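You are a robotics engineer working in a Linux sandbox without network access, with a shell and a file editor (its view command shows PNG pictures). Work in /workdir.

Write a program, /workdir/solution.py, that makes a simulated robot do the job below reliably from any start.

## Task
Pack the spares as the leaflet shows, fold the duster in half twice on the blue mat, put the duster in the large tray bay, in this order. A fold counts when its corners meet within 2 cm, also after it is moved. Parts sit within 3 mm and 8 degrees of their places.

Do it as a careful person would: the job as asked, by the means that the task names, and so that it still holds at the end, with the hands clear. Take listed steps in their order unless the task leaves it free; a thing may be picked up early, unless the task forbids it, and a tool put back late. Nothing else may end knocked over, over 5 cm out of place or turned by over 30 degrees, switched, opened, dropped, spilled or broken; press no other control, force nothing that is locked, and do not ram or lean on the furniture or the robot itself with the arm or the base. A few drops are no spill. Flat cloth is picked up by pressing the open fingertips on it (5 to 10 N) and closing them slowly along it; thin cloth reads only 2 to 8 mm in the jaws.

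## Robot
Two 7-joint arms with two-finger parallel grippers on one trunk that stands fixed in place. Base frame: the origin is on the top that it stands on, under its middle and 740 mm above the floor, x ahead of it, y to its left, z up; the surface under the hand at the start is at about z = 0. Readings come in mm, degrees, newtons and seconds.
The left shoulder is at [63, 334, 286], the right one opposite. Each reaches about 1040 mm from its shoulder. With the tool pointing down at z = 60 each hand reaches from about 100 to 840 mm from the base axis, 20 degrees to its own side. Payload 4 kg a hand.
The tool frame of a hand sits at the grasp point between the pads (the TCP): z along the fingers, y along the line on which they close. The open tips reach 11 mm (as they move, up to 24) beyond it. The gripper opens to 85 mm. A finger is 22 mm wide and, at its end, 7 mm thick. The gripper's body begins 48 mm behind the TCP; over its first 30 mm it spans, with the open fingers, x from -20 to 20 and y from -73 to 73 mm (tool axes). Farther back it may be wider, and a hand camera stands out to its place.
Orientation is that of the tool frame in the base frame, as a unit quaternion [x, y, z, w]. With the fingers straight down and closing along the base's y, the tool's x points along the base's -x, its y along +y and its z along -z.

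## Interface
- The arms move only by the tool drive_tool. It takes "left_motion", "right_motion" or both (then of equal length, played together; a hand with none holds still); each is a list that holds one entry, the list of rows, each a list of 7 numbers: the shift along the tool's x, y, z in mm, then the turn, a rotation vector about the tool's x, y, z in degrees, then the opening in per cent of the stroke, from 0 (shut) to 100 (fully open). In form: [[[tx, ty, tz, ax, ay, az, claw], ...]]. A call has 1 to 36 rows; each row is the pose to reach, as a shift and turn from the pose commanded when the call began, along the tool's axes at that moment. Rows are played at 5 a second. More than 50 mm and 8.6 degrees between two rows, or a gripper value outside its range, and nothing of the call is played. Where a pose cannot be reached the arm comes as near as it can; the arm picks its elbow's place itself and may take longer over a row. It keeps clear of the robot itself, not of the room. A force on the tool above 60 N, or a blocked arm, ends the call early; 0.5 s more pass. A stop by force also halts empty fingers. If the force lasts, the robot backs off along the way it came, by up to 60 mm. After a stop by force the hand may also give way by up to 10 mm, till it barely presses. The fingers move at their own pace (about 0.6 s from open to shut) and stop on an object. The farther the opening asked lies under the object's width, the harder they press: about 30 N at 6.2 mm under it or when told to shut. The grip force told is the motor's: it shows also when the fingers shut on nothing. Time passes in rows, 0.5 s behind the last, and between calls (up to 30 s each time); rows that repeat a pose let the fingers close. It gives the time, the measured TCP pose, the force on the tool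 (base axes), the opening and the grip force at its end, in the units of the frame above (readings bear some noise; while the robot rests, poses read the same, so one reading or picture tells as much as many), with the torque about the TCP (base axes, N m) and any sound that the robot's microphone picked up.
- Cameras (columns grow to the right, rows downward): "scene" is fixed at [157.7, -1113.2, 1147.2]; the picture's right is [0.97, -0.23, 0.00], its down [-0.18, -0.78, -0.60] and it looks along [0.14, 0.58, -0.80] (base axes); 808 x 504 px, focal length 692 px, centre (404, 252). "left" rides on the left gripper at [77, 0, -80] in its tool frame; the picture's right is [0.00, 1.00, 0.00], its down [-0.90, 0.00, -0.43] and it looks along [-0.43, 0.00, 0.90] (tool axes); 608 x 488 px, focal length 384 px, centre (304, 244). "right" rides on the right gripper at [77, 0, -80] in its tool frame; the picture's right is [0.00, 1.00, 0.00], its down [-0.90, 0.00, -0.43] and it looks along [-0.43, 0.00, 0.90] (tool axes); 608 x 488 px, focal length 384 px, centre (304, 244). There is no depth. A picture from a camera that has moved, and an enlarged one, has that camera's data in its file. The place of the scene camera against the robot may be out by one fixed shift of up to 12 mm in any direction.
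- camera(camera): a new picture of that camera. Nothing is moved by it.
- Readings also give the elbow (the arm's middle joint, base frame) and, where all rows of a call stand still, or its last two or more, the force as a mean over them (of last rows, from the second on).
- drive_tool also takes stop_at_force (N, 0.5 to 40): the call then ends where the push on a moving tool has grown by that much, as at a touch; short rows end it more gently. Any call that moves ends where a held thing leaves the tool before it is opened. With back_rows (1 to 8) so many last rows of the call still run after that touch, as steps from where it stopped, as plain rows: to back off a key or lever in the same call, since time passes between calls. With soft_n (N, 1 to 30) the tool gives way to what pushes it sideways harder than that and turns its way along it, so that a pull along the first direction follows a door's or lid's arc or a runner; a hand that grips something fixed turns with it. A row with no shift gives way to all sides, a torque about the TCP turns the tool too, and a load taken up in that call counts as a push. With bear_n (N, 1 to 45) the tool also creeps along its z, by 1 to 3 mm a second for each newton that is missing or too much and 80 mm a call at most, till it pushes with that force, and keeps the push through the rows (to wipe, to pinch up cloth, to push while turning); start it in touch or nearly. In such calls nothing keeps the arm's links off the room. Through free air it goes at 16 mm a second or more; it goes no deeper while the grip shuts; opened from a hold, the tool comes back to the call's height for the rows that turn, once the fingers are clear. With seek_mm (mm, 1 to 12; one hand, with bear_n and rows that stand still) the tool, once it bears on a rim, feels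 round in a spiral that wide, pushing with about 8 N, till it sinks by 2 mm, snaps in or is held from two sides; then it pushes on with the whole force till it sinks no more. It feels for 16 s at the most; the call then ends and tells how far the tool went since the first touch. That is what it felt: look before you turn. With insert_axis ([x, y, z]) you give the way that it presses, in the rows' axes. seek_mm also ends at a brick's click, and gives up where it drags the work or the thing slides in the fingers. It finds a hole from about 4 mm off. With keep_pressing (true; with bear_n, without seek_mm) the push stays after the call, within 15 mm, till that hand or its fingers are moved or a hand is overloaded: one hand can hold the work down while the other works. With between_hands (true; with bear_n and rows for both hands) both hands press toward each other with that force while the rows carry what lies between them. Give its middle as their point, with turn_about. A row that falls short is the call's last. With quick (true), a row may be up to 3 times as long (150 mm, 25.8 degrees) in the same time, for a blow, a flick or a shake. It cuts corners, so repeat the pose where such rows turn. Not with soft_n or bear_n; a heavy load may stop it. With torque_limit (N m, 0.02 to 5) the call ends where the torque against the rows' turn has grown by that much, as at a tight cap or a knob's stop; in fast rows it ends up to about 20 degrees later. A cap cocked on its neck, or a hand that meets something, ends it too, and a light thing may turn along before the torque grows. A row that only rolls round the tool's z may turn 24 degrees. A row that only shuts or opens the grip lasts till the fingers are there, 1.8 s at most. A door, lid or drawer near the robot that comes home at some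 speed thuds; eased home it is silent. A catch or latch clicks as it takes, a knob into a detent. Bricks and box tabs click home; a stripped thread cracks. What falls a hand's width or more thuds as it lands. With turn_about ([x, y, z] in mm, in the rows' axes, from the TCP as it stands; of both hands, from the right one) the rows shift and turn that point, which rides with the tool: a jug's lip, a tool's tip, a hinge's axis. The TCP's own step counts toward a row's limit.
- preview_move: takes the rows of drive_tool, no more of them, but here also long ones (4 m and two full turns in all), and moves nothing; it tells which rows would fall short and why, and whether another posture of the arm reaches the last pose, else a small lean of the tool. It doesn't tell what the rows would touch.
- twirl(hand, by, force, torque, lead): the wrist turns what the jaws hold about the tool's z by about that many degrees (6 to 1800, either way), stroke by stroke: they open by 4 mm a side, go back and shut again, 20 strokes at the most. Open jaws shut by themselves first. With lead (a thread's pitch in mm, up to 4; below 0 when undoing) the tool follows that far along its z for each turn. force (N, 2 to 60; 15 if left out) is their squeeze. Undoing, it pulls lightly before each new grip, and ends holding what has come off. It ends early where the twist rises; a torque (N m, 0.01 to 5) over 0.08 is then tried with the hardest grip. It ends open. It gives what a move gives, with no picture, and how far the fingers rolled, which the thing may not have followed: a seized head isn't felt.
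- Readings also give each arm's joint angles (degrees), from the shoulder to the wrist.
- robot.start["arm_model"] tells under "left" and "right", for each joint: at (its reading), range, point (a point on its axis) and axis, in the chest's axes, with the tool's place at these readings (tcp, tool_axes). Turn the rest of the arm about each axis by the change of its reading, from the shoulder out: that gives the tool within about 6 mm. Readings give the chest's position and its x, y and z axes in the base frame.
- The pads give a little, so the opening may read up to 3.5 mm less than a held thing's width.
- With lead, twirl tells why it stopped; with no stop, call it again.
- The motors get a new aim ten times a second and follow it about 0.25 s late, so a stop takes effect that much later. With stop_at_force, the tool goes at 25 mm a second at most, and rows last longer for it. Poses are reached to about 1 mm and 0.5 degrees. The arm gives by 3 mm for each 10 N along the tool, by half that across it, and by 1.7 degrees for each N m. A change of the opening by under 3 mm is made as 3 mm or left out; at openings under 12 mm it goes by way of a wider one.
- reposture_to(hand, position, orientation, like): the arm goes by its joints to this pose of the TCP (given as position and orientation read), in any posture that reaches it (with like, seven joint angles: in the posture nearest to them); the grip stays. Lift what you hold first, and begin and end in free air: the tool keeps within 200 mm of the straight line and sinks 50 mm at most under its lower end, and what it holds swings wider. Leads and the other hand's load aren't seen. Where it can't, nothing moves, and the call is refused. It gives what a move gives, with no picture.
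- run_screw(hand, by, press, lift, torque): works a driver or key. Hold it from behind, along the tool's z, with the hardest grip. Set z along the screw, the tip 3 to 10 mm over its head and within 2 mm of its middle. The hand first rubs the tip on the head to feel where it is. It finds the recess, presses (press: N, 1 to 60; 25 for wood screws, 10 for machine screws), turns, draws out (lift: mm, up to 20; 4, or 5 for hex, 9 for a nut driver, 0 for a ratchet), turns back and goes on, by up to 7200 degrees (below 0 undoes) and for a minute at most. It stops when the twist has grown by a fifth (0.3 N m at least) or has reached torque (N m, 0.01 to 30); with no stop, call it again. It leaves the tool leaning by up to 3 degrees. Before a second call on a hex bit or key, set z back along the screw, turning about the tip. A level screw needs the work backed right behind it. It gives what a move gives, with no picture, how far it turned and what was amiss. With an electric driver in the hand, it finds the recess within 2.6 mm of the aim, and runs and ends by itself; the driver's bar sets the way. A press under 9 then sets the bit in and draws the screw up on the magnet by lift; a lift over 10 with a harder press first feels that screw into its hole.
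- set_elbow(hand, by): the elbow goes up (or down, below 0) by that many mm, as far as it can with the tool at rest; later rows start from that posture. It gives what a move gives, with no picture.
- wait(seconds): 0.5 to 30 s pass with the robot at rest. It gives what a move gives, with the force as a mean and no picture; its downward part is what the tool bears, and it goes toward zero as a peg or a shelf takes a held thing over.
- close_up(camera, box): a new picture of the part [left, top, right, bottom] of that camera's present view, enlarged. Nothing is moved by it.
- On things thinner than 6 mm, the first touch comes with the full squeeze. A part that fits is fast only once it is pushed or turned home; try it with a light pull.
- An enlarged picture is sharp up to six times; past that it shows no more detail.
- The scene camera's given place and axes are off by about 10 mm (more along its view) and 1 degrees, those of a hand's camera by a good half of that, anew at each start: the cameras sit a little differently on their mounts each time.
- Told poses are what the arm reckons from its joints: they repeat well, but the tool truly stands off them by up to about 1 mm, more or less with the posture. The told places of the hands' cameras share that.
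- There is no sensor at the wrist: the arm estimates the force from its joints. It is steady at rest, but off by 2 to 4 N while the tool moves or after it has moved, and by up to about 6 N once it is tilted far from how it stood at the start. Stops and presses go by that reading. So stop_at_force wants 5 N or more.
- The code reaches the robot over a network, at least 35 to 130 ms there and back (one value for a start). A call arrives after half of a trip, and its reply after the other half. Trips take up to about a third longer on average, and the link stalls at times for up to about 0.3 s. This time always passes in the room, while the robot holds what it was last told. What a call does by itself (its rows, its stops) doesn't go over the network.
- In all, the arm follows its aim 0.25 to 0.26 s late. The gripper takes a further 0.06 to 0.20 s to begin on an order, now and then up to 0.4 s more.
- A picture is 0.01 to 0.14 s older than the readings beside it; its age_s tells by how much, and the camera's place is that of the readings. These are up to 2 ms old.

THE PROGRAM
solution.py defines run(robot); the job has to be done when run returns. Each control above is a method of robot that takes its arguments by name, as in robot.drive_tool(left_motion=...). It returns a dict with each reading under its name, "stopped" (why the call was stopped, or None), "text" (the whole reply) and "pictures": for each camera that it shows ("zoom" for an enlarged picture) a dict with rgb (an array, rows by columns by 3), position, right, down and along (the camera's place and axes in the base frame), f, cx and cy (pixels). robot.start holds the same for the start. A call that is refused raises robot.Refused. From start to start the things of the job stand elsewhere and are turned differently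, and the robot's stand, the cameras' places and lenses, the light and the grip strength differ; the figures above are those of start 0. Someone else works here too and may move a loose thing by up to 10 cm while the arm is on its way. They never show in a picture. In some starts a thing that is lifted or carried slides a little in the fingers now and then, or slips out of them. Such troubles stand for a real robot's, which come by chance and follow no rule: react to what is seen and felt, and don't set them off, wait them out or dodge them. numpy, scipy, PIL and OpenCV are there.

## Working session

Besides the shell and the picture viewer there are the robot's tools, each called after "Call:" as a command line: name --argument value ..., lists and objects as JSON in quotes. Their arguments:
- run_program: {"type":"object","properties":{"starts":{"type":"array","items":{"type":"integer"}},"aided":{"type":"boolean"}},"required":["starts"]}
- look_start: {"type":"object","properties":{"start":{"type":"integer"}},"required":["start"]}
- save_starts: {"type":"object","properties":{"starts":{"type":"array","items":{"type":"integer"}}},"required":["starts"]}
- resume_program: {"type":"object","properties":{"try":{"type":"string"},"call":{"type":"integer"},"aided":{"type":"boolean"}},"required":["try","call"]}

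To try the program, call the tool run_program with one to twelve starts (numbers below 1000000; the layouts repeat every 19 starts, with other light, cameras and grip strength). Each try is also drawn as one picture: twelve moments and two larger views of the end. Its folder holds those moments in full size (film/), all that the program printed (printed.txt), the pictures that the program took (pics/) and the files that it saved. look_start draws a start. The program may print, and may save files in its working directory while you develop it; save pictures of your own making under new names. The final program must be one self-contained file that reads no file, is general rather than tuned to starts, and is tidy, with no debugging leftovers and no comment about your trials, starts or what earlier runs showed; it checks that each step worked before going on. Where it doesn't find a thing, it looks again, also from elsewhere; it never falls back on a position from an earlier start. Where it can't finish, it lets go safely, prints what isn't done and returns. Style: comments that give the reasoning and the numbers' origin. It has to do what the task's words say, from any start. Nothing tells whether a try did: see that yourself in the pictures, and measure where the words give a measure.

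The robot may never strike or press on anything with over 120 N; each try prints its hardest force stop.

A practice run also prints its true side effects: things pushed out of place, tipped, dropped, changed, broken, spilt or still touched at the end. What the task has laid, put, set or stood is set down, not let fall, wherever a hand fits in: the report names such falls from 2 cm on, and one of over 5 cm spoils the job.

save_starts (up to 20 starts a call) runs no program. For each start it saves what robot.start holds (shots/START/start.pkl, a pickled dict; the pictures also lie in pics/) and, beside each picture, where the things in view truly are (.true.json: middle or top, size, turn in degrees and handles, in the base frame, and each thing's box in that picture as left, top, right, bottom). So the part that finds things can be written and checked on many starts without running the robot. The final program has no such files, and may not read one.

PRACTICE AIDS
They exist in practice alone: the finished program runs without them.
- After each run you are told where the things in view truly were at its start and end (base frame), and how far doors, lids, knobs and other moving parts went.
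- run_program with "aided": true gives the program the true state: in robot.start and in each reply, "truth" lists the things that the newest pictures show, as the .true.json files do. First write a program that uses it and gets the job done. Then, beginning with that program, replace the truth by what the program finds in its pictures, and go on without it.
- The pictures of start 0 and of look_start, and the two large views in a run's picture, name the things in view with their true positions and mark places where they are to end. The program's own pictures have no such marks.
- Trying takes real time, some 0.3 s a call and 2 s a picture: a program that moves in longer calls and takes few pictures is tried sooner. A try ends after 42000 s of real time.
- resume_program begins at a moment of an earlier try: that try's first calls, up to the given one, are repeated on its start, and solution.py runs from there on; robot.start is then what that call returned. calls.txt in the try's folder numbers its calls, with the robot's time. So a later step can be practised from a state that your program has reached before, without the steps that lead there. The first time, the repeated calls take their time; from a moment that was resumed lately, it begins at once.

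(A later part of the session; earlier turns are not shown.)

Call:
run_program --starts '[2,3,4]'

```text
start 2: the program ran to its end; ended at 1276 s after 986 calls; force stops 0; side effects: none; picture: runs/042_start2/film.png
truly, at the start (base frame, mm): spares tray middle [389.0, -438.0, 12.0], turned -45.0 degrees; red wire nozzle middle [576.0, -645.0, 23.0], turned -29.0 degrees; yellow wire nozzle middle [417.0, -675.0, 23.0], turned -8.0 degrees; green wire nozzle middle [534.0, -682.0, 23.0], turned -29.0 degrees; spare sensor middle [573.0, -487.0, 23.0], turned -34.0 degrees; oil dropper middle [662.0, -529.0, 37.0], turned -29.0 degrees; grease pot middle [477.0, -666.0, 16.0], turned -54.0 degrees; test wire spool middle [530.0, -533.0, 17.0], turned -51.0 degrees; fuse pack middle [505.0, -614.0, 16.0], turned -10.0 degrees; duster middle [184.0, -192.0, 23.0], its own corners [[86.0, -217.0, 16.0], [173.0, -241.0, 5.0], [193.0, -240.0, 18.0], [220.0, -118.0, 4.0]], 24% lying open; large tray bay top [344.0, -483.0, 4.0], turned -45.0 degrees; leaflet middle [563.0, -163.0, 133.0], turned -52.0 degrees
truly, at the end (base frame, mm): spares tray middle [373.0, -447.0, 12.0], turned -46.0 degrees; red wire nozzle middle [576.0, -645.0, 23.0], turned -29.0 degrees; yellow wire nozzle middle [291.0, -520.0, 13.0], turned 132.0 degrees; green wire nozzle middle [439.0, -420.0, 27.0], turned 53.0 degrees; spare sensor middle [477.0, -459.0, 27.0], turned 105.0 degrees; oil dropper middle [410.0, -298.0, 41.0], turned -79.0 degrees; grease pot middle [448.0, -337.0, 20.0], turned 133.0 degrees; test wire spool middle [485.0, -375.0, 21.0], turned 7.0 degrees; fuse pack middle [522.0, -414.0, 20.0], turned 134.0 degrees; duster middle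 [184.0, -192.0, 23.0], its own corners [[86.0, -217.0, 16.0], [173.0, -241.0, 5.0], [193.0, -240.0, 18.0], [220.0, -118.0, 4.0]], 24% lying open; large tray bay top [328.0, -491.0, 4.0], turned -46.0 degrees
TROUBLE the yellow nozzle could not be packed
|oil:nfLnfTnft.sn|gre:nft.|tes:nfLnfTnft.snxnf|fus:nfLnfT!nfLnfTnfLnfTnfTnft.|spa:nfLnfTnft.|gre:nfLnfTnft.mnf|yel:nfxnfxnfLnfLnfL!nfLnfxnfxnfLnfL

start 3: the program ran to its end; ended at 766 s after 582 calls; force stops 0; side effects: none; picture: runs/042_start3/film.png
truly, at the start (base frame, mm): spares tray middle [389.0, -438.0, 12.0], turned -45.0 degrees; red wire nozzle middle [581.0, -627.0, 23.0], turned -62.0 degrees; yellow wire nozzle middle [387.0, -651.0, 23.0], turned -61.0 degrees; green wire nozzle middle [572.0, -583.0, 23.0], turned -32.0 degrees; spare sensor middle [640.0, -463.0, 23.0], turned -20.0 degrees; oil dropper middle [648.0, -558.0, 37.0], turned -32.0 degrees; grease pot middle [454.0, -704.0, 16.0], turned -15.0 degrees; test wire spool middle [543.0, -535.0, 17.0], turned -78.0 degrees; fuse pack middle [472.0, -638.0, 16.0], turned -56.0 degrees; duster middle [184.0, -192.0, 23.0], its own corners [[86.0, -217.0, 16.0], [173.0, -241.0, 5.0], [193.0, -240.0, 18.0], [220.0, -118.0, 4.0]], 24% lying open; blue mat top [159.0, -201.0, 3.0], turned -45.0 degrees; large tray bay top [344.0, -483.0, 4.0], turned -45.0 degrees; leaflet middle [614.0, -139.0, 133.0], turned -54.0 degrees
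truly, at the end (base frame, mm): spares tray middle [388.0, -436.0, 12.0], turned -47.0 degrees; red wire nozzle middle [581.0, -627.0, 23.0], turned -62.0 degrees; yellow wire nozzle middle [387.0, -651.0, 23.0], turned -61.0 degrees; green wire nozzle middle [572.0, -583.0, 23.0], turned -32.0 degrees; spare sensor middle [470.0, -391.0, 15.0], turned -107.0 degrees; oil dropper middle [429.0, -288.0, 41.0], turned -38.0 degrees; grease pot middle [465.0, -328.0, 20.0], turned -46.0 degrees; test wire spool middle [502.0, -368.0, 21.0], turned -101.0 degrees; fuse pack middle [538.0, -407.0, 20.0], turned -47.0 degrees; duster middle [184.0, -192.0, 23.0], its own corners [[86.0, -217.0, 16.0], [173.0, -241.0, 5.0], [193.0, -240.0, 18.0], [220.0, -118.0, 4.0]], 24% lying open; blue mat top [159.0, -201.0, 3.0], turned -45.0 degrees; large tray bay top [341.0, -479.0, 4.0], turned -47.0 degrees; leaflet middle [614.0, -139.0, 133.0], turned -54.0 degrees
TROUBLE the spare sensor could not be packed
|oil:nf.|gre:nfLnfTnf.|tes:nfLnfTnf.sn|fus:nfLnfTnf.|spa:nfLnfLnfLnfLnfLnfLnfLnfLnfLnfLnfLb

start 4: the program ran to its end; ended at 939 s after 693 calls; force stops 0; side effects: none; picture: runs/042_start4/film.png
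truly, at the start (base frame, mm): spares tray middle [354.0, -403.0, 12.0], turned -45.0 degrees; red wire nozzle middle [575.0, -557.0, 23.0], turned -39.0 degrees; yellow wire nozzle middle [421.0, -592.0, 23.0], turned -28.0 degrees; green wire nozzle middle [384.0, -618.0, 23.0], turned -31.0 degrees; spare sensor middle [600.0, -439.0, 23.0], turned -41.0 degrees; oil dropper middle [596.0, -509.0, 37.0], turned -61.0 degrees; grease pot middle [436.0, -653.0, 16.0], turned -18.0 degrees; test wire spool middle [504.0, -490.0, 17.0], turned -46.0 degrees; fuse pack middle [447.0, -523.0, 16.0], turned -40.0 degrees; duster middle [148.0, -157.0, 23.0], its own corners [[51.0, -182.0, 16.0], [137.0, -205.0, 5.0], [158.0, -205.0, 18.0], [185.0, -83.0, 4.0]], 24% lying open; blue mat top [124.0, -166.0, 3.0], turned -45.0 degrees; large tray bay top [309.0, -448.0, 4.0], turned -45.0 degrees; leaflet middle [580.0, -166.0, 133.0], turned -54.0 degrees
truly, at the end (base frame, mm): spares tray middle [350.0, -406.0, 12.0], turned -45.0 degrees; red wire nozzle middle [575.0, -557.0, 23.0], turned -39.0 degrees; yellow wire nozzle middle [421.0, -591.0, 23.0], turned -28.0 degrees; green wire nozzle middle [382.0, -617.0, 23.0], turned -30.0 degrees; spare sensor middle [296.0, -461.0, 15.0], turned 134.0 degrees; grease pot middle [422.0, -296.0, 20.0], turned -45.0 degrees; test wire spool middle [460.0, -334.0, 21.0], turned -120.0 degrees; fuse pack middle [498.0, -372.0, 20.0], turned 135.0 degrees; duster middle [148.0, -157.0, 23.0], its own corners [[51.0, -182.0, 16.0], [137.0, -205.0, 5.0], [158.0, -205.0, 18.0], [185.0, -83.0, 4.0]], 24% lying open; blue mat top [124.0, -166.0, 3.0], turned -45.0 degrees; large tray bay top [306.0, -451.0, 4.0], turned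 -45.0 degrees; leaflet middle [580.0, -166.0, 133.0], turned -54.0 degrees
TROUBLE the spare sensor could not be packed
|oil:nfLnfTnf.n|gre:nf!nfLnfLnfTnfTnf.|tes:nf.|fus:nfLnfTnf.n|spa:nfLnfTnfL!nfLnfT!nfLnfTnfLnfTnfLnfT
```

```bash
cd /workdir; f(){ grep "FOUND\|TIP\|LAY\|blocked\|DROP\|width\|LOST\|set down\|MISS" runs/042_start$1/log.txt | grep -A$3 "DROP $2" | sed 's/fuse pack\|spare sensor\|yellow nozzle//; s/  */ /g' | cut -c1-70; }; f 2 yellow 9; f 3 spare 6; f 4 spare 17; grep -B4 -A1 "NOT SEATED" runs/042_start4/log.txt | grep -A4 "down oil\|down fuse"|cut -c1-80;  grep -B2 -A6 "down oil" runs/042_start2/log.txt|cut -c1-80;grep -B2 -A5 "down green" runs/042_start2/log.txt|cut -c1-80
```

```text
[749] DROP 39.81 3.09
[761] FOUND [-6. -7.9] -0.79 axis [ 0. 0. 10.] 0.72
[773] MISSED None
[786] FOUND [-6.7 -8.1] -0.56 axis [ 0. 0. 10.] 0.72
[798] MISSED None
[811] FOUND [-5.7 -8. ] 0.21 axis [-0. -0. 10.] 0.7
[813] LAY 2.38 [-5.9 -8.6] 20.2 223.17 18.96 32.96
[819] width 13.3 0.1
[833] FOUND [-6.2 -7.5] -0.19 axis [-0. 0. 10.] 0.71
[835] LAY 2.25 [-6.5 -7.4] 14.8 193.17 18.81 42.81
[368] DROP 75.98 38.09
[384] FOUND [41.1 89.6] 12.59 axis [-10. 0. -0.] 0.7
[384] LAY -4.66 [ 9.1 90.8] 21.5 151 22.17 38.64
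[390] width 16 3.8
[404] FOUND [42.9 98.7] 13.96 axis [-9. -4. -0.] 0.79
[404] LAY -2.24 [13.2 86.9] 21.5 154.58 22.16 33.27
[410] width 17.2 0.5
[441] DROP 32.23 -6.49
[453] FOUND [56.8 -7. ] 14.14 axis [10. 1. 0.] 0.92
[453] LAY 3 [78.7 -4.9] 10.6 140.75 20.79 34.79
[459] width 22 18.7
[462] set down -0.03
[477] FOUND [ -4.3 -138.3] 12.12 axis [ 1. 10. 0.] 0.86
[477] TIP 3 [ -3.1 -116.3] 10.57 222.34 20.02 34.02
[482] width 21.7 18.1
[485] set down 47.76
[500] FOUND [-4.3 32.8] 12.01 axis [ 2. -10. 0.] 0.85
[500] LAY 2.5 [ 0.8 11.4] 8.73 218.93 21.15 41.82
[506] width 21.7 19.3
[507] LOST [1.3 8.1]
[520] FOUND [-1.6 32.3] 14.01 axis [ -2. -10. 0.] 0.74
[520] LAY 3 [-5.8 10.7] 10.24 214.4 20.82 33.42
[526] width 21.7 19
[529] set down -0.38
[544] FOUND [ -3.8 -140. ] 11.52 axis [ 0. 10. 0.] 0.86
[108]   down oil dropper -0.9 [-0.3  1.1  1.3]
[112]   in seat oil dropper [ 1.2 -3.5] None 0.81
[112]   NOT SEATED oil dropper
[114]   refit grease pot [ 0.3 -2.4] [-0.3 -0.4]
--
--
[418]   down fuse pack 0.3 [0.7 1.8 2. ]
[422]   in seat fuse pack [-2.5 -0.5] -49.71 0.78
[422]   NOT SEATED fuse pack
[424]   refit spare sensor [-0.6 -0.5] []
--
[103]   refit oil dropper [ 1.3 -0.1] [-0.5  0.4 -0.1]
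[107]   above [ 1.1  0.5 -0.4] -0.01
[108]   down oil dropper 11.7 [-1.6  1.5 -1.4]
[109]   seek -0.5
[113]   in seat oil dropper [-1.9 -7.3] None 0.86
[113]   NOT SEATED oil dropper
[115]   refit grease pot [-3.9 -7.5] [-1.7 -1.7]
[117]   in seat oil dropper [ 0.3 -1.1] None 0.85
[119]   refit grease pot [1.2 0.6] [-0.   0.1 -0.2]
[713]   refit green nozzle [0.5 0.5] []
[715]   above [ 0.2  0.1 -0.1] -0.2
[716]   down green nozzle -0.2 [-0.6  1.1  0.3]
[720]   in seat green nozzle [-0.8 -0.3] None 0.95
[722]   refit yellow nozzle [-0.7 -0.9] []
[724]   yellow nozzle seen [ 2.2 -5.2  0. ] None 0.85 yaw 133
[724]   MOVED yellow nozzle 165 0.85 [ 2.2 -5.2  0. ]
[726]   refit yellow nozzle [-0.3 -0. ] []
```

```bash
cd /workdir && ls dev dev/src && wc -l dev/src/*.py && ls
```

```text
dev:
__pycache__
base.py
build.sh
droptest.py
dv.py
main.py
mc.py
mont.py
ov.py
replay.py
src
v0.py

dev/src:
a_head.py
b_see.py
c_move.py
d_bench.py
e_pack.py
z_run.py
  118 dev/src/a_head.py
  290 dev/src/b_see.py
  161 dev/src/c_move.py
   82 dev/src/d_bench.py
  364 dev/src/e_pack.py
   10 dev/src/z_run.py
 1025 total
dev
pics
runs
shots
solution.py
start0
tmp
```

```bash
cd /workdir && cat dev/src/a_head.py dev/src/b_see.py
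```

```text
"""Pack the spares, fold the duster twice on the mat and lay it in the large tray bay.

Lengths are in mm and angles in degrees. Sizes of the things are their catalogue sizes;
where the things stand is always read from the pictures of the two hand cameras.
"""
import cv2
import numpy as np
from scipy import ndimage
from scipy.optimize import least_squares
from scipy.spatial.transform import Rotation

HANDS = ("left", "right")
UP = np.array([0.0, 0.0, 1.0])
STROKE = 85.0                              # full opening of the jaws
CAMERA_AT = np.array([77.0, 0.0, -80.0])   # hand camera in the tool frame
CAMERA_TILT = 25.5                         # its axis against the tool's: asin(0.43)
WRIST = 310.0                              # TCP to the centre of the wrist
SHOULDER = {"left": np.array([63.0, 334, 286]), "right": np.array([63.0, -334, 286])}
FOLDED_ARM = 262.0                         # least shoulder-to-wrist span the elbow allows

# The tray in its own frame: u along the rows of holders, v from the bay to the holders.
TRAY_HALF = (113.0, 165.0)
TRAY_FLOOR, TRAY_RIM = 4.0, 24.0
BAY_CENTRE = (0.0, -64.0)
DIVIDER = 31.0                             # v of the wall between the bay and the holders
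RING_TOP, RING_WALL = 20.0, 3.0
MAT_HALF, MAT_TOP = 190.0, 3.0
DUSTER = 270.0                             # side of the open duster


class Spare:
    """A part. `bands` are its stretches as (colour, width, (from height, to height)), the telling one
    first; `tips` is the height above its foot at which the fingertips hold it; `seat` is its holder
    in the tray frame and `holder` that holder's colour."""

    def __init__(self, name, size, height, bands, tips, seat, holder):
        self.name, self.size, self.height, self.bands = name, size, height, bands
        self.tips, self.seat, self.holder = tips, seat, holder
        self.colour, _, self.band = bands[0]
        self.boxy = size[0] != size[1]
        self.two_headed = bands[0][0] == bands[-1][0]   # both ends look alike from afar
        self.radius = np.hypot(*size) / 2 if self.boxy else size[0] / 2
        self.play = 1.0 if self.boxy else 1.5     # between it and its holder, each side
        self.skin, self.normals, self.paint = self.sample()
        self.colours = np.array([colour for colour, _, _ in bands])[self.paint]

    def sample(self):
        """Some 300 evenly spread points of the surface, with their normals and their band's number."""
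        x, y, z = grid = np.mgrid[-20:20, -20:20, -2:66] + 0.5
        solid = np.zeros(x.shape, int)
        for k, (_, width, (low, high)) in enumerate(self.bands):
            across = (abs(x) < width / 2) & (abs(y) < self.size[1] / 2) if self.boxy else np.hypot(x, y) < width / 2
            solid[across & (low < z) & (z < high)] = k + 1
        slope = -np.array(np.gradient(ndimage.gaussian_filter(np.float32(solid > 0), 1.0)))
        shell = np.flatnonzero((solid > 0) & ~ndimage.binary_erosion(solid > 0))
        chosen = np.random.default_rng(0).permutation(shell)[:300]
        normals = slope.reshape(3, -1).T[chosen]
        normals /= np.linalg.norm(normals, axis=1, keepdims=True) + 1e-9
        return grid.reshape(3, -1).T[chosen] + normals / 2, normals, solid.ravel()[chosen] - 1


def nozzle(colour, u):
    return Spare(colour + " nozzle", (18, 18), 46, ((colour, 18, (13, 31)), ("amber", 18, (0, 13))), 19, (u, 65), colour)


# In the order of the leaflet's steps 2 to 7, each with the holder that the leaflet shows.
SPARES = (
    Spare("oil dropper", (30, 30), 74, (("amber", 30, (1, 47)), ("amber", 23, (47, 52)), ("plain", 16, (52, 64))),
          26, (-81, 129), "amber"),
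    Spare("grease pot", (36, 36), 32, (("blue", 36, (24, 32)), ("plain", 34, (0, 24))), 20, (-27, 129), "blue"),
    Spare("test wire spool", (33, 33), 34, (("black", 33, (32, 34)), ("copper", 30, (2, 32)), ("black", 33, (0, 2))),
          20, (27, 129), "brown"),
    Spare("fuse pack", (36, 22), 32, (("plain", 36, (0, 32)),), 19, (81, 129), "bright"),
    Spare("spare sensor", (22, 22), 46, (("black", 22, (36, 46)), ("plain", 21, (0, 36))), 22, (81, 65), "black"),
    nozzle("green", 27), nozzle("yellow", -27), nozzle("red", -81),
)
RINGED = tuple(s for s in SPARES if s.holder in ("amber", "blue", "green", "yellow", "red"))   # these mark the tray


class Trouble(Exception):
    """A step that could not be finished."""


def heading(angle):
    a = np.radians(angle)
    return np.array([np.cos(a), np.sin(a), 0.0])


def bearing(d):
    return np.degrees(np.arctan2(d[1], d[0]))


def wrap(angle, period=360.0):
    return (angle + period / 2) % period - period / 2


def unit(d):
    return d / max(np.linalg.norm(d), 1e-9)


def at_height(p, z):
    return np.array([p[0], p[1], z], float)


class Frame:
    """A place and a turn on the table; calling it maps (u, v, z) to the base frame."""

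    def __init__(self, centre, yaw):
        self.centre, self.yaw = at_height(centre, 0), float(yaw)
        self.u, self.v = heading(yaw), heading(yaw + 90)

    def __call__(self, u, v, z=0.0):
        u, v, z = (np.asarray(x, float)[..., None] for x in (u, v, z))
        return self.centre + u * self.u + v * self.v + z * UP

    def local(self, p):
        d = np.asarray(p, float)[..., :2] - self.centre[:2]
        return np.stack([d @ self.u[:2], d @ self.v[:2]], -1)


# --------------------------------------------------------------------------- pictures

def soft(margin, width):
    return np.clip(0.5 + margin / width, 0, 1).astype(np.float32)


class View:
    """A hand camera's picture with its corrected pose and white-balanced colour ratios."""

    def __init__(self, picture, mount=np.zeros(6), white=np.ones(3)):
        self.rgb = np.asarray(picture["rgb"], np.float32)
        self.f = picture["f"]
        self.middle = np.array([picture["cx"], picture["cy"]]) - 0.5
        axes = np.array([picture[k] for k in ("right", "down", "along")], float).T
        self.told = np.array(picture["position"], float), Rotation.from_matrix(axes).as_matrix()
        self.set_mount(mount)
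        self.set_white(white)

    def set_mount(self, mount):
        place, axes = self.told
        self.place = place + axes @ mount[:3]
        self.axes = axes @ Rotation.from_rotvec(mount[3:], degrees=True).as_matrix()

    def set_white(self, white):
        # Log ratios don't change with exposure or shade; the 6 counts tame the grain in the dark.
        logs = np.log(cv2.GaussianBlur(self.rgb, (0, 0), 0.7) / np.float32(white) + 6)
        self.rg, self.bg = logs[..., 0] - logs[..., 1], logs[..., 2] - logs[..., 1]
        self.light = logs[..., 1]
        self.maps = {}

    def project(self, points):
        q = (np.asarray(points, float) - self.place) @ self.axes
        return q[..., :2] / np.maximum(q[..., 2:], 1.0) * self.f + self.middle

    def hit(self, pixels, z):
        """Where the rays of these pixels meet the level z."""
        n = (np.asarray(pixels, float) - self.middle) / self.f
        rays = np.concatenate([n, np.ones_like(n[..., :1])], -1) @ self.axes.T
        return self.place + rays * ((z - self.place[2]) / np.minimum(rays[..., 2:], -1e-3))

    def plan(self, image, frame, z, half, step, outside=0.0):
        """`image` redrawn as a map of the level z: index [i, j] is (u, v) = (i, j) * step - half."""
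        g = np.arange(-half, half + step / 2, step)
        px = self.project(frame(g[:, None], g[None, :], z)).astype(np.float32)
        return cv2.remap(image, px[..., 0], px[..., 1], cv2.INTER_LINEAR, borderValue=outside)

    def colour(self, name):
        """How much each pixel has that colour, 0 to 1. The limits lie midway between the colour
        and what surrounds it: wood has rg 0.23 and bg -0.39, the tray 0 and 0, the mat -0.28 and 0.24."""
        if name not in self.maps:
            rg, bg = self.rg, self.bg
            rule = {
                "red": lambda: soft(rg - 0.6, 0.4) * soft(bg + 0.55, 0.15),
                "green": lambda: soft(-0.22 - rg, 0.4) * soft(-0.18 - bg, 0.15),
                "blue": lambda: soft(bg - 0.3, 0.35),
                "yellow": lambda: soft(-0.74 - bg, 0.45) * soft(0.36 - rg, 0.1),
                "amber": lambda: soft(rg - bg - 0.95, 0.4) * soft(0.56 - rg, 0.1) * soft(rg - 0.2, 0.1),
                "copper": lambda: soft(rg - 0.5, 0.2) * soft(-0.5 - bg, 0.3),
                "brown": lambda: soft(rg - 0.17, 0.25) * soft(-0.3 - self.shade(), 0.2),
                "black": lambda: soft(-0.9 - self.shade(), 0.35) * soft(0.3 - abs(rg), 0.15) * soft(0.4 - abs(bg), 0.2),
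                # Steel and white plastic: the tray, which sets the white balance, is 0.12 bluer than they are.
                "plain": lambda: np.maximum(self.colour("bright") * soft(rg - bg - 0.01, 0.04), soft(0.5 - rg + bg, 0.15)
                                            * soft(cv2.GaussianBlur(rg - bg, (0, 0), 1.5) - 0.06, 0.06) * soft(self.shade() + 1, 0.3)),
                "white": lambda: self.pale(0.19) * soft(self.shade() + 0.14, 0.15),
                "bright": lambda: self.pale(0.19) * soft(self.shade() - 0.1, 0.1),
                "wood": lambda: soft(0.11 - abs(rg - 0.24), 0.04) * soft(0.16 - abs(bg + 0.42), 0.06),
                "mat": lambda: soft(bg - rg - 0.1, 0.5),
            }
            self.maps[name] = rule[name]()
        return self.maps[name]

    def pale(self, limit):
        return soft(limit - abs(self.bg), 0.2) * soft(limit - 0.02 - abs(self.rg), 0.1)

    def shade(self):
        """Log lightness against the tray's floor (wood is 0.22 darker), as the exposure changes with the view."""
        if "shade" not in self.maps:
            grey = (abs(self.rg) < 0.03) & (abs(self.bg) < 0.04) & (self.light > np.median(self.light) - 0.3)
            wood = self.colour("wood") > 0.5
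            level = np.percentile(self.light[grey], 70) if grey.mean() > 0.08 else \
                np.median(self.light[wood]) + 0.22 if wood.mean() > 0.02 else np.median(self.light)
            self.maps["shade"] = self.light - level
        return self.maps["shade"]

    def outline(self, centre, size, band, yaw=0.0):
        """Pixel outline of an upright cylinder (equal sizes) or box between two heights."""
        if size[0] == size[1]:
            a = np.linspace(0, 2 * np.pi, 40, endpoint=False)
            u, v = np.cos(a), np.sin(a)
        else:
            u, v = np.array([1, 1, -1, -1]), np.array([1, -1, -1, 1])
        frame = Frame(centre, yaw)
        rims = [frame(u * size[0] / 2, v * size[1] / 2, z) for z in band]
        return cv2.convexHull(self.project(np.concatenate(rims)).astype(np.float32))[:, 0]

    def match(self, likeness, shape, centre, z, reach):
        """Slide a silhouette over a colour map. `shape(paint, centre)` gives its inside and the part
        that may have any colour. Returns the best centre and the contrast to the fringe (1 is perfect)."""
        centre, quality = at_height(centre, z), 0.0
        for _ in range(2):
            px = self.project(centre)
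            scale = self.f / max((centre - self.place) @ self.axes[:, 2], 40.0)
            half, slide = int(44 * scale) + 4, int(reach * scale) + 2
            corner = np.round(px).astype(int) - half
            if not (0 <= px[0] < likeness.shape[1] and 0 <= px[1] < likeness.shape[0]):
                return centre, 0.0

            def paint(polygon):
                fine = np.zeros((8 * half + 4, 8 * half + 4), np.uint8)
                cv2.fillConvexPoly(fine, np.round(((polygon - corner + 0.5) * 4 - 0.5) * 16).astype(np.int32), 1, shift=4)
                return fine

            inside, free = shape(paint, centre)
            fringe = (cv2.distanceTransform(1 - inside, cv2.DIST_L2, 3) < max(10 * scale, 8)) & (inside == 0)
            inside, fringe = (np.float32(m & (free == 0)) for m in (inside > 0, fringe))
            kernel = inside / max(inside.sum(), 1) - fringe / max(fringe.sum(), 1)
            kernel = 16 * cv2.resize(kernel, (2 * half + 1,) * 2, interpolation=cv2.INTER_AREA)
            pad = half + slide + 1
            x, y = corner - slide + pad
            window = np.pad(likeness, pad)[y:y + 2 * (half + slide) + 1, x:x + 2 * (half + slide) + 1]
            score = cv2.matchTemplate(window, kernel, cv2.TM_CCORR)
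            smooth = cv2.GaussianBlur(score, (0, 0), 0.8)
            i, j = np.array(np.unravel_index(smooth[1:-1, 1:-1].argmax(), (2 * slide - 1,) * 2)) + 1
            vertex = [0.5 * (a - c) / min(a - 2 * b + c, -1e-6) for a, b, c in (smooth[i, j - 1:j + 2], smooth[i - 1:i + 2, j])]
            centre = self.hit(px + np.array([j, i]) - slide + np.clip(vertex, -1, 1), z)
            quality, reach = float(score[i, j]), 2.0
        return centre, quality

    def holder(self, spare, tray, reach):
        """Centre and quality of the empty holder of a part."""
        inner = np.array(spare.size) + 2 * spare.play
        # Of the white frame only the top is lighter than the floor.
        band = (RING_TOP, RING_TOP) if spare.boxy else (TRAY_FLOOR, RING_TOP)

        def shape(paint, c):
            low, high = (paint(self.outline(c, inner, [z], tray.yaw)) for z in band)
            return paint(self.outline(c, inner + 2 * RING_WALL, band, tray.yaw)) - (low & high), 0 * low

        # On the grey floor half of a ring's own tint is enough to tell it.
        tint = {"amber": -0.45 - self.bg, "yellow": -0.55 - self.bg, "red": self.rg - 0.5}
        likeness = soft(tint[spare.holder], 0.5) if spare.holder in tint else self.colour(spare.holder)
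        return self.match(likeness, shape, tray(*spare.seat), np.mean(band), reach)

    def part(self, spare, near, reach, seated=False):
        """Foot, turn (None if it shows none) and quality of a part standing at the height of `near`."""
        floor = near[2]
        band = floor + np.array((spare.height,) * 2 if spare.boxy else spare.band)
        likeness = self.colour("white" if spare.boxy else spare.colour)
        # Cap, tip or label cover a part of the colour: (width, heights) of what to leave out.
        cover = {"amber": (18, (47, 62)), "blue": (27, (32,)), "black": (1, (34,)), "plain": (12, (32,))}
        width, heights = cover.get(spare.colour, (9, (31, 38)))

        def fit(centre, yaw, reach):
            def shape(paint, c):
                inside = paint(self.outline(c, spare.size, band, yaw))
                free = paint(self.outline(c, (width, width), np.array(heights) + floor))
                if seated:   # the holder has the part's colour, so leave it out too
                    outer = np.array(spare.size) + 2 * (spare.play + RING_WALL + 1)
                    free |= paint(self.outline(c, outer, (floor, RING_TOP), yaw)) & (1 - inside)
                return inside, free
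            return self.match(likeness, shape, centre, band.mean(), reach)

        if spare.boxy:
            # Its sides are white too, but lie in half shade: keep what is nearly as light as the top.
            plan = self.plan(np.where(likeness > 0.5, self.light, 0).astype(np.float32), Frame(near, 0), band[1], 20, 1)
            top = np.percentile(plan[plan > 0], 85) if (plan > 0).any() else 0.0
            likeness = likeness * soft(self.light - top + 0.09, 0.08)
            yaw = self.grain(likeness, near, band[1], 24 + min(reach, 6))
            centre, _ = fit(near, yaw, reach)
            yaw = self.grain(likeness, centre, band[1], 24)
            centre, quality = fit(centre, yaw, 2)
        else:
            centre, quality = fit(near, 0.0, reach)
            yaw = self.grain(soft(0.3 - self.bg, 0.4), centre, band[1], 16) if spare.colour == "blue" else None
        return at_height(centre, floor), yaw, quality

    def printed(self, centre):
        """Whether the white face with this centre bears letters."""
        face = self.plan(self.light, Frame(centre, 0), centre[2], 6, 0.5)
        return np.ptp(np.percentile(face, (10, 90))) > 0.15

    def grain(self, likeness, centre, z, radius):
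        """Direction of the long side of the oblong patch (a label, a box's top) round `centre`."""
        patch = self.plan(likeness, Frame(centre, 0), z, radius, 0.25)
        g = np.linspace(-radius, radius, len(patch))
        mask = np.uint8((patch > 0.5) & (np.hypot(g[:, None], g[None, :]) < radius))
        mask = cv2.morphologyEx(mask, cv2.MORPH_CLOSE, np.ones((7, 7), np.uint8))
        blobs = cv2.findContours(mask, cv2.RETR_EXTERNAL, cv2.CHAIN_APPROX_SIMPLE)[0]
        if not blobs:
            return 0.0
        m = cv2.moments(cv2.convexHull(max(blobs, key=cv2.contourArea)))
        return np.degrees(0.5 * np.arctan2(2 * m["mu11"], m["mu02"] - m["mu20"]))

    def spots(self, colour):
        """Pixels of each patch of a colour that isn't far too large or small for a part."""
        labels, _ = ndimage.label(ndimage.binary_opening(self.colour(colour) > 0.5, np.ones((4, 4))))
        for k, box in enumerate(ndimage.find_objects(labels), 1):
            pixels = np.argwhere(labels[box] == k)[:, ::-1] + (box[1].start, box[0].start)
            centre = self.hit(pixels.mean(axis=0), 20)
            area = len(pixels) * ((centre - self.place) @ self.axes[:, 2] / self.f) ** 2
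            if 50 < area < 5000 and np.linalg.norm(centre - self.place) < 900:
                yield pixels

    def tray(self):
        """The tray's frame, from the pattern of its bright rings; None if they don't show."""
        middle, half, step = self.hit(self.middle, RING_TOP), 400, 2.0
        frame, maps = Frame(middle, 0), []
        g = np.hypot(*np.mgrid[-16:17, -16:17]) * step
        for spare in RINGED:
            r = spare.size[0] / 2 + spare.play + RING_WALL / 2
            on, off = np.float32(abs(g - r) < 3), np.float32(abs(g - r - 9) < 2)
            plan = self.plan(self.colour(spare.holder), frame, 12, half, step)
            maps.append(cv2.dilate(cv2.filter2D(plan, -1, on / on.sum() - off / off.sum()), np.ones((3, 3))))
        best = (0.0, None)
        for yaw in range(-180, 180, 2):
            offsets = [Frame((0, 0), yaw)(s.seat[0], s.seat[1] - 97)[:2] / step for s in RINGED]
            score = sum(np.roll(m, -np.round(o).astype(int), (0, 1)) for m, o in zip(maps, offsets))
            if score.max() > best[0]:
                rows = frame(*(np.array(np.unravel_index(score.argmax(), score.shape)) * step - half))
                best = (score.max(), Frame(rows - 97 * heading(yaw + 90), yaw))
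        return best[1] if best[0] > 1.0 else None   # at least two or three rings agree


def fit_mounts(sightings, tray, mount):
    """Bundle adjustment: the camera's error on its mount and the tray's frame that together explain
    where the rings showed. `sightings` holds (view, spare, pixel)."""
    def misses(x):
        frame = Frame(x[6:8], x[8])
        for view in {s[0] for s in sightings}:
            view.set_mount(x[:6])
        z = (TRAY_FLOOR + RING_TOP) / 2
        pixels = [view.project(frame(*spare.seat, z)) - px for view, spare, px in sightings]
        # Weak priors: a mount is out by about 6 mm (more along the view) and 0.6 degrees; a ring is read to 0.3 px.
        return np.concatenate(pixels + [0.3 * x[:6] / (6, 6, 15, 0.6, 0.6, 0.6)])

    x = least_squares(misses, np.r_[mount, tray.centre[:2], tray.yaw], method="lm").x
    x = least_squares(misses, x, loss="soft_l1", f_scale=0.4).x
    return x[:6], Frame(x[6:8], x[8]), float(np.median(np.abs(misses(x)[:-6])))


def fit_pose(spare, views, known, colour, seeds, rounds=9, crowd=1500):
    """Foot, rotation and quality (0 to 1) of a part that may lie any way: a crowd of guesses, each
    with its stretch of that `colour` at one of `seeds`, is bred toward the pose whose surface best covers
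    its colours in all views. `known(view)` masks what else may have those colours."""
    rng = np.random.default_rng(0)
    proofs = []
    for view in views:
        proof = np.array([2 * view.colour(band[0]) - 1 for band in spare.bands])
        proofs.append(np.pad(np.where(known(view) & (proof > 0), 0.2 * proof, proof), ((0, 0), (1, 1), (1, 1))))
    pivot = spare.skin[spare.colours == colour, 2].mean() * UP
    telling = (spare.colours == spare.colour) | (spare.colours == "copper")

    def rate(places, turns):
        matrices = turns.as_matrix().transpose(0, 2, 1)
        points, normals = places[:, None] + (spare.skin - pivot) @ matrices, spare.normals @ matrices
        agreed = matched = shown = 0.0
        for view, proof in zip(views, proofs):
            ray = view.place - places
            facing = np.maximum(normals @ (ray / np.linalg.norm(ray, axis=1, keepdims=True))[..., None], 0)[..., 0]
            px = np.clip(np.round(view.project(points)).astype(int) + 1, 0, np.array(proof.shape[:0:-1]) - 1)
            votes = facing * proof[spare.paint, px[..., 1], px[..., 0]]
            agreed += votes.sum(axis=1) / len(views)
            matched += np.maximum(votes, 0) @ telling
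            shown += facing @ telling
        # It can't reach into the table, and of two poses that look alike it is in the lower, resting one.
        sunk = np.maximum(-points[..., 2].min(axis=1), 0)
        upward = abs(matrices[:, :, 2])
        resting = upward.max(axis=1) if spare.boxy else np.maximum(upward[:, 2], np.hypot(upward[:, 0], upward[:, 1]))
        merit = agreed - 2 * sunk - 0.15 * points[..., 2].mean(axis=1) + 5 * resting ** 60
        return merit, matched / (shown + 1)

    places = seeds[rng.integers(len(seeds), size=crowd)]
    # Two thirds of the guesses begin standing or lying flat, the rest anyhow.
    tilts = np.c_[rng.uniform(0, 360, crowd), 90 * rng.integers(3, size=crowd), 90 * rng.integers(2, size=crowd)]
    tilts[::3, 1:] = rng.uniform(0, 180, tilts[::3, 1:].shape)
    turns = Rotation.from_euler("ZYZ", tilts, degrees=True)
    for k in range(rounds):
        merit, quality = rate(places, turns)
        # Fewer and fewer parents, so that a pose and its reverse both get their chance.
        best = np.argsort(-merit)[:max(4, crowd // 8 >> k)]
        result = places[best[0]] - turns[best[0]].apply(pivot), turns[best[0]], float(quality[best[0]])
        parents = best[np.arange(crowd) % len(best)]
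        spread = 0.75 ** k * rng.normal(size=(2, crowd, 3)) * rng.random((2, crowd, 1))
        spread[1, rng.random(crowd) < 0.5, :2] = 0   # half of the children only swivel
        spread[:, :len(best)] = 0
        places = places[parents] + 7 * spread[0]
        turns = Rotation.from_rotvec(35 * spread[1], degrees=True) * turns[parents]
    return result
```

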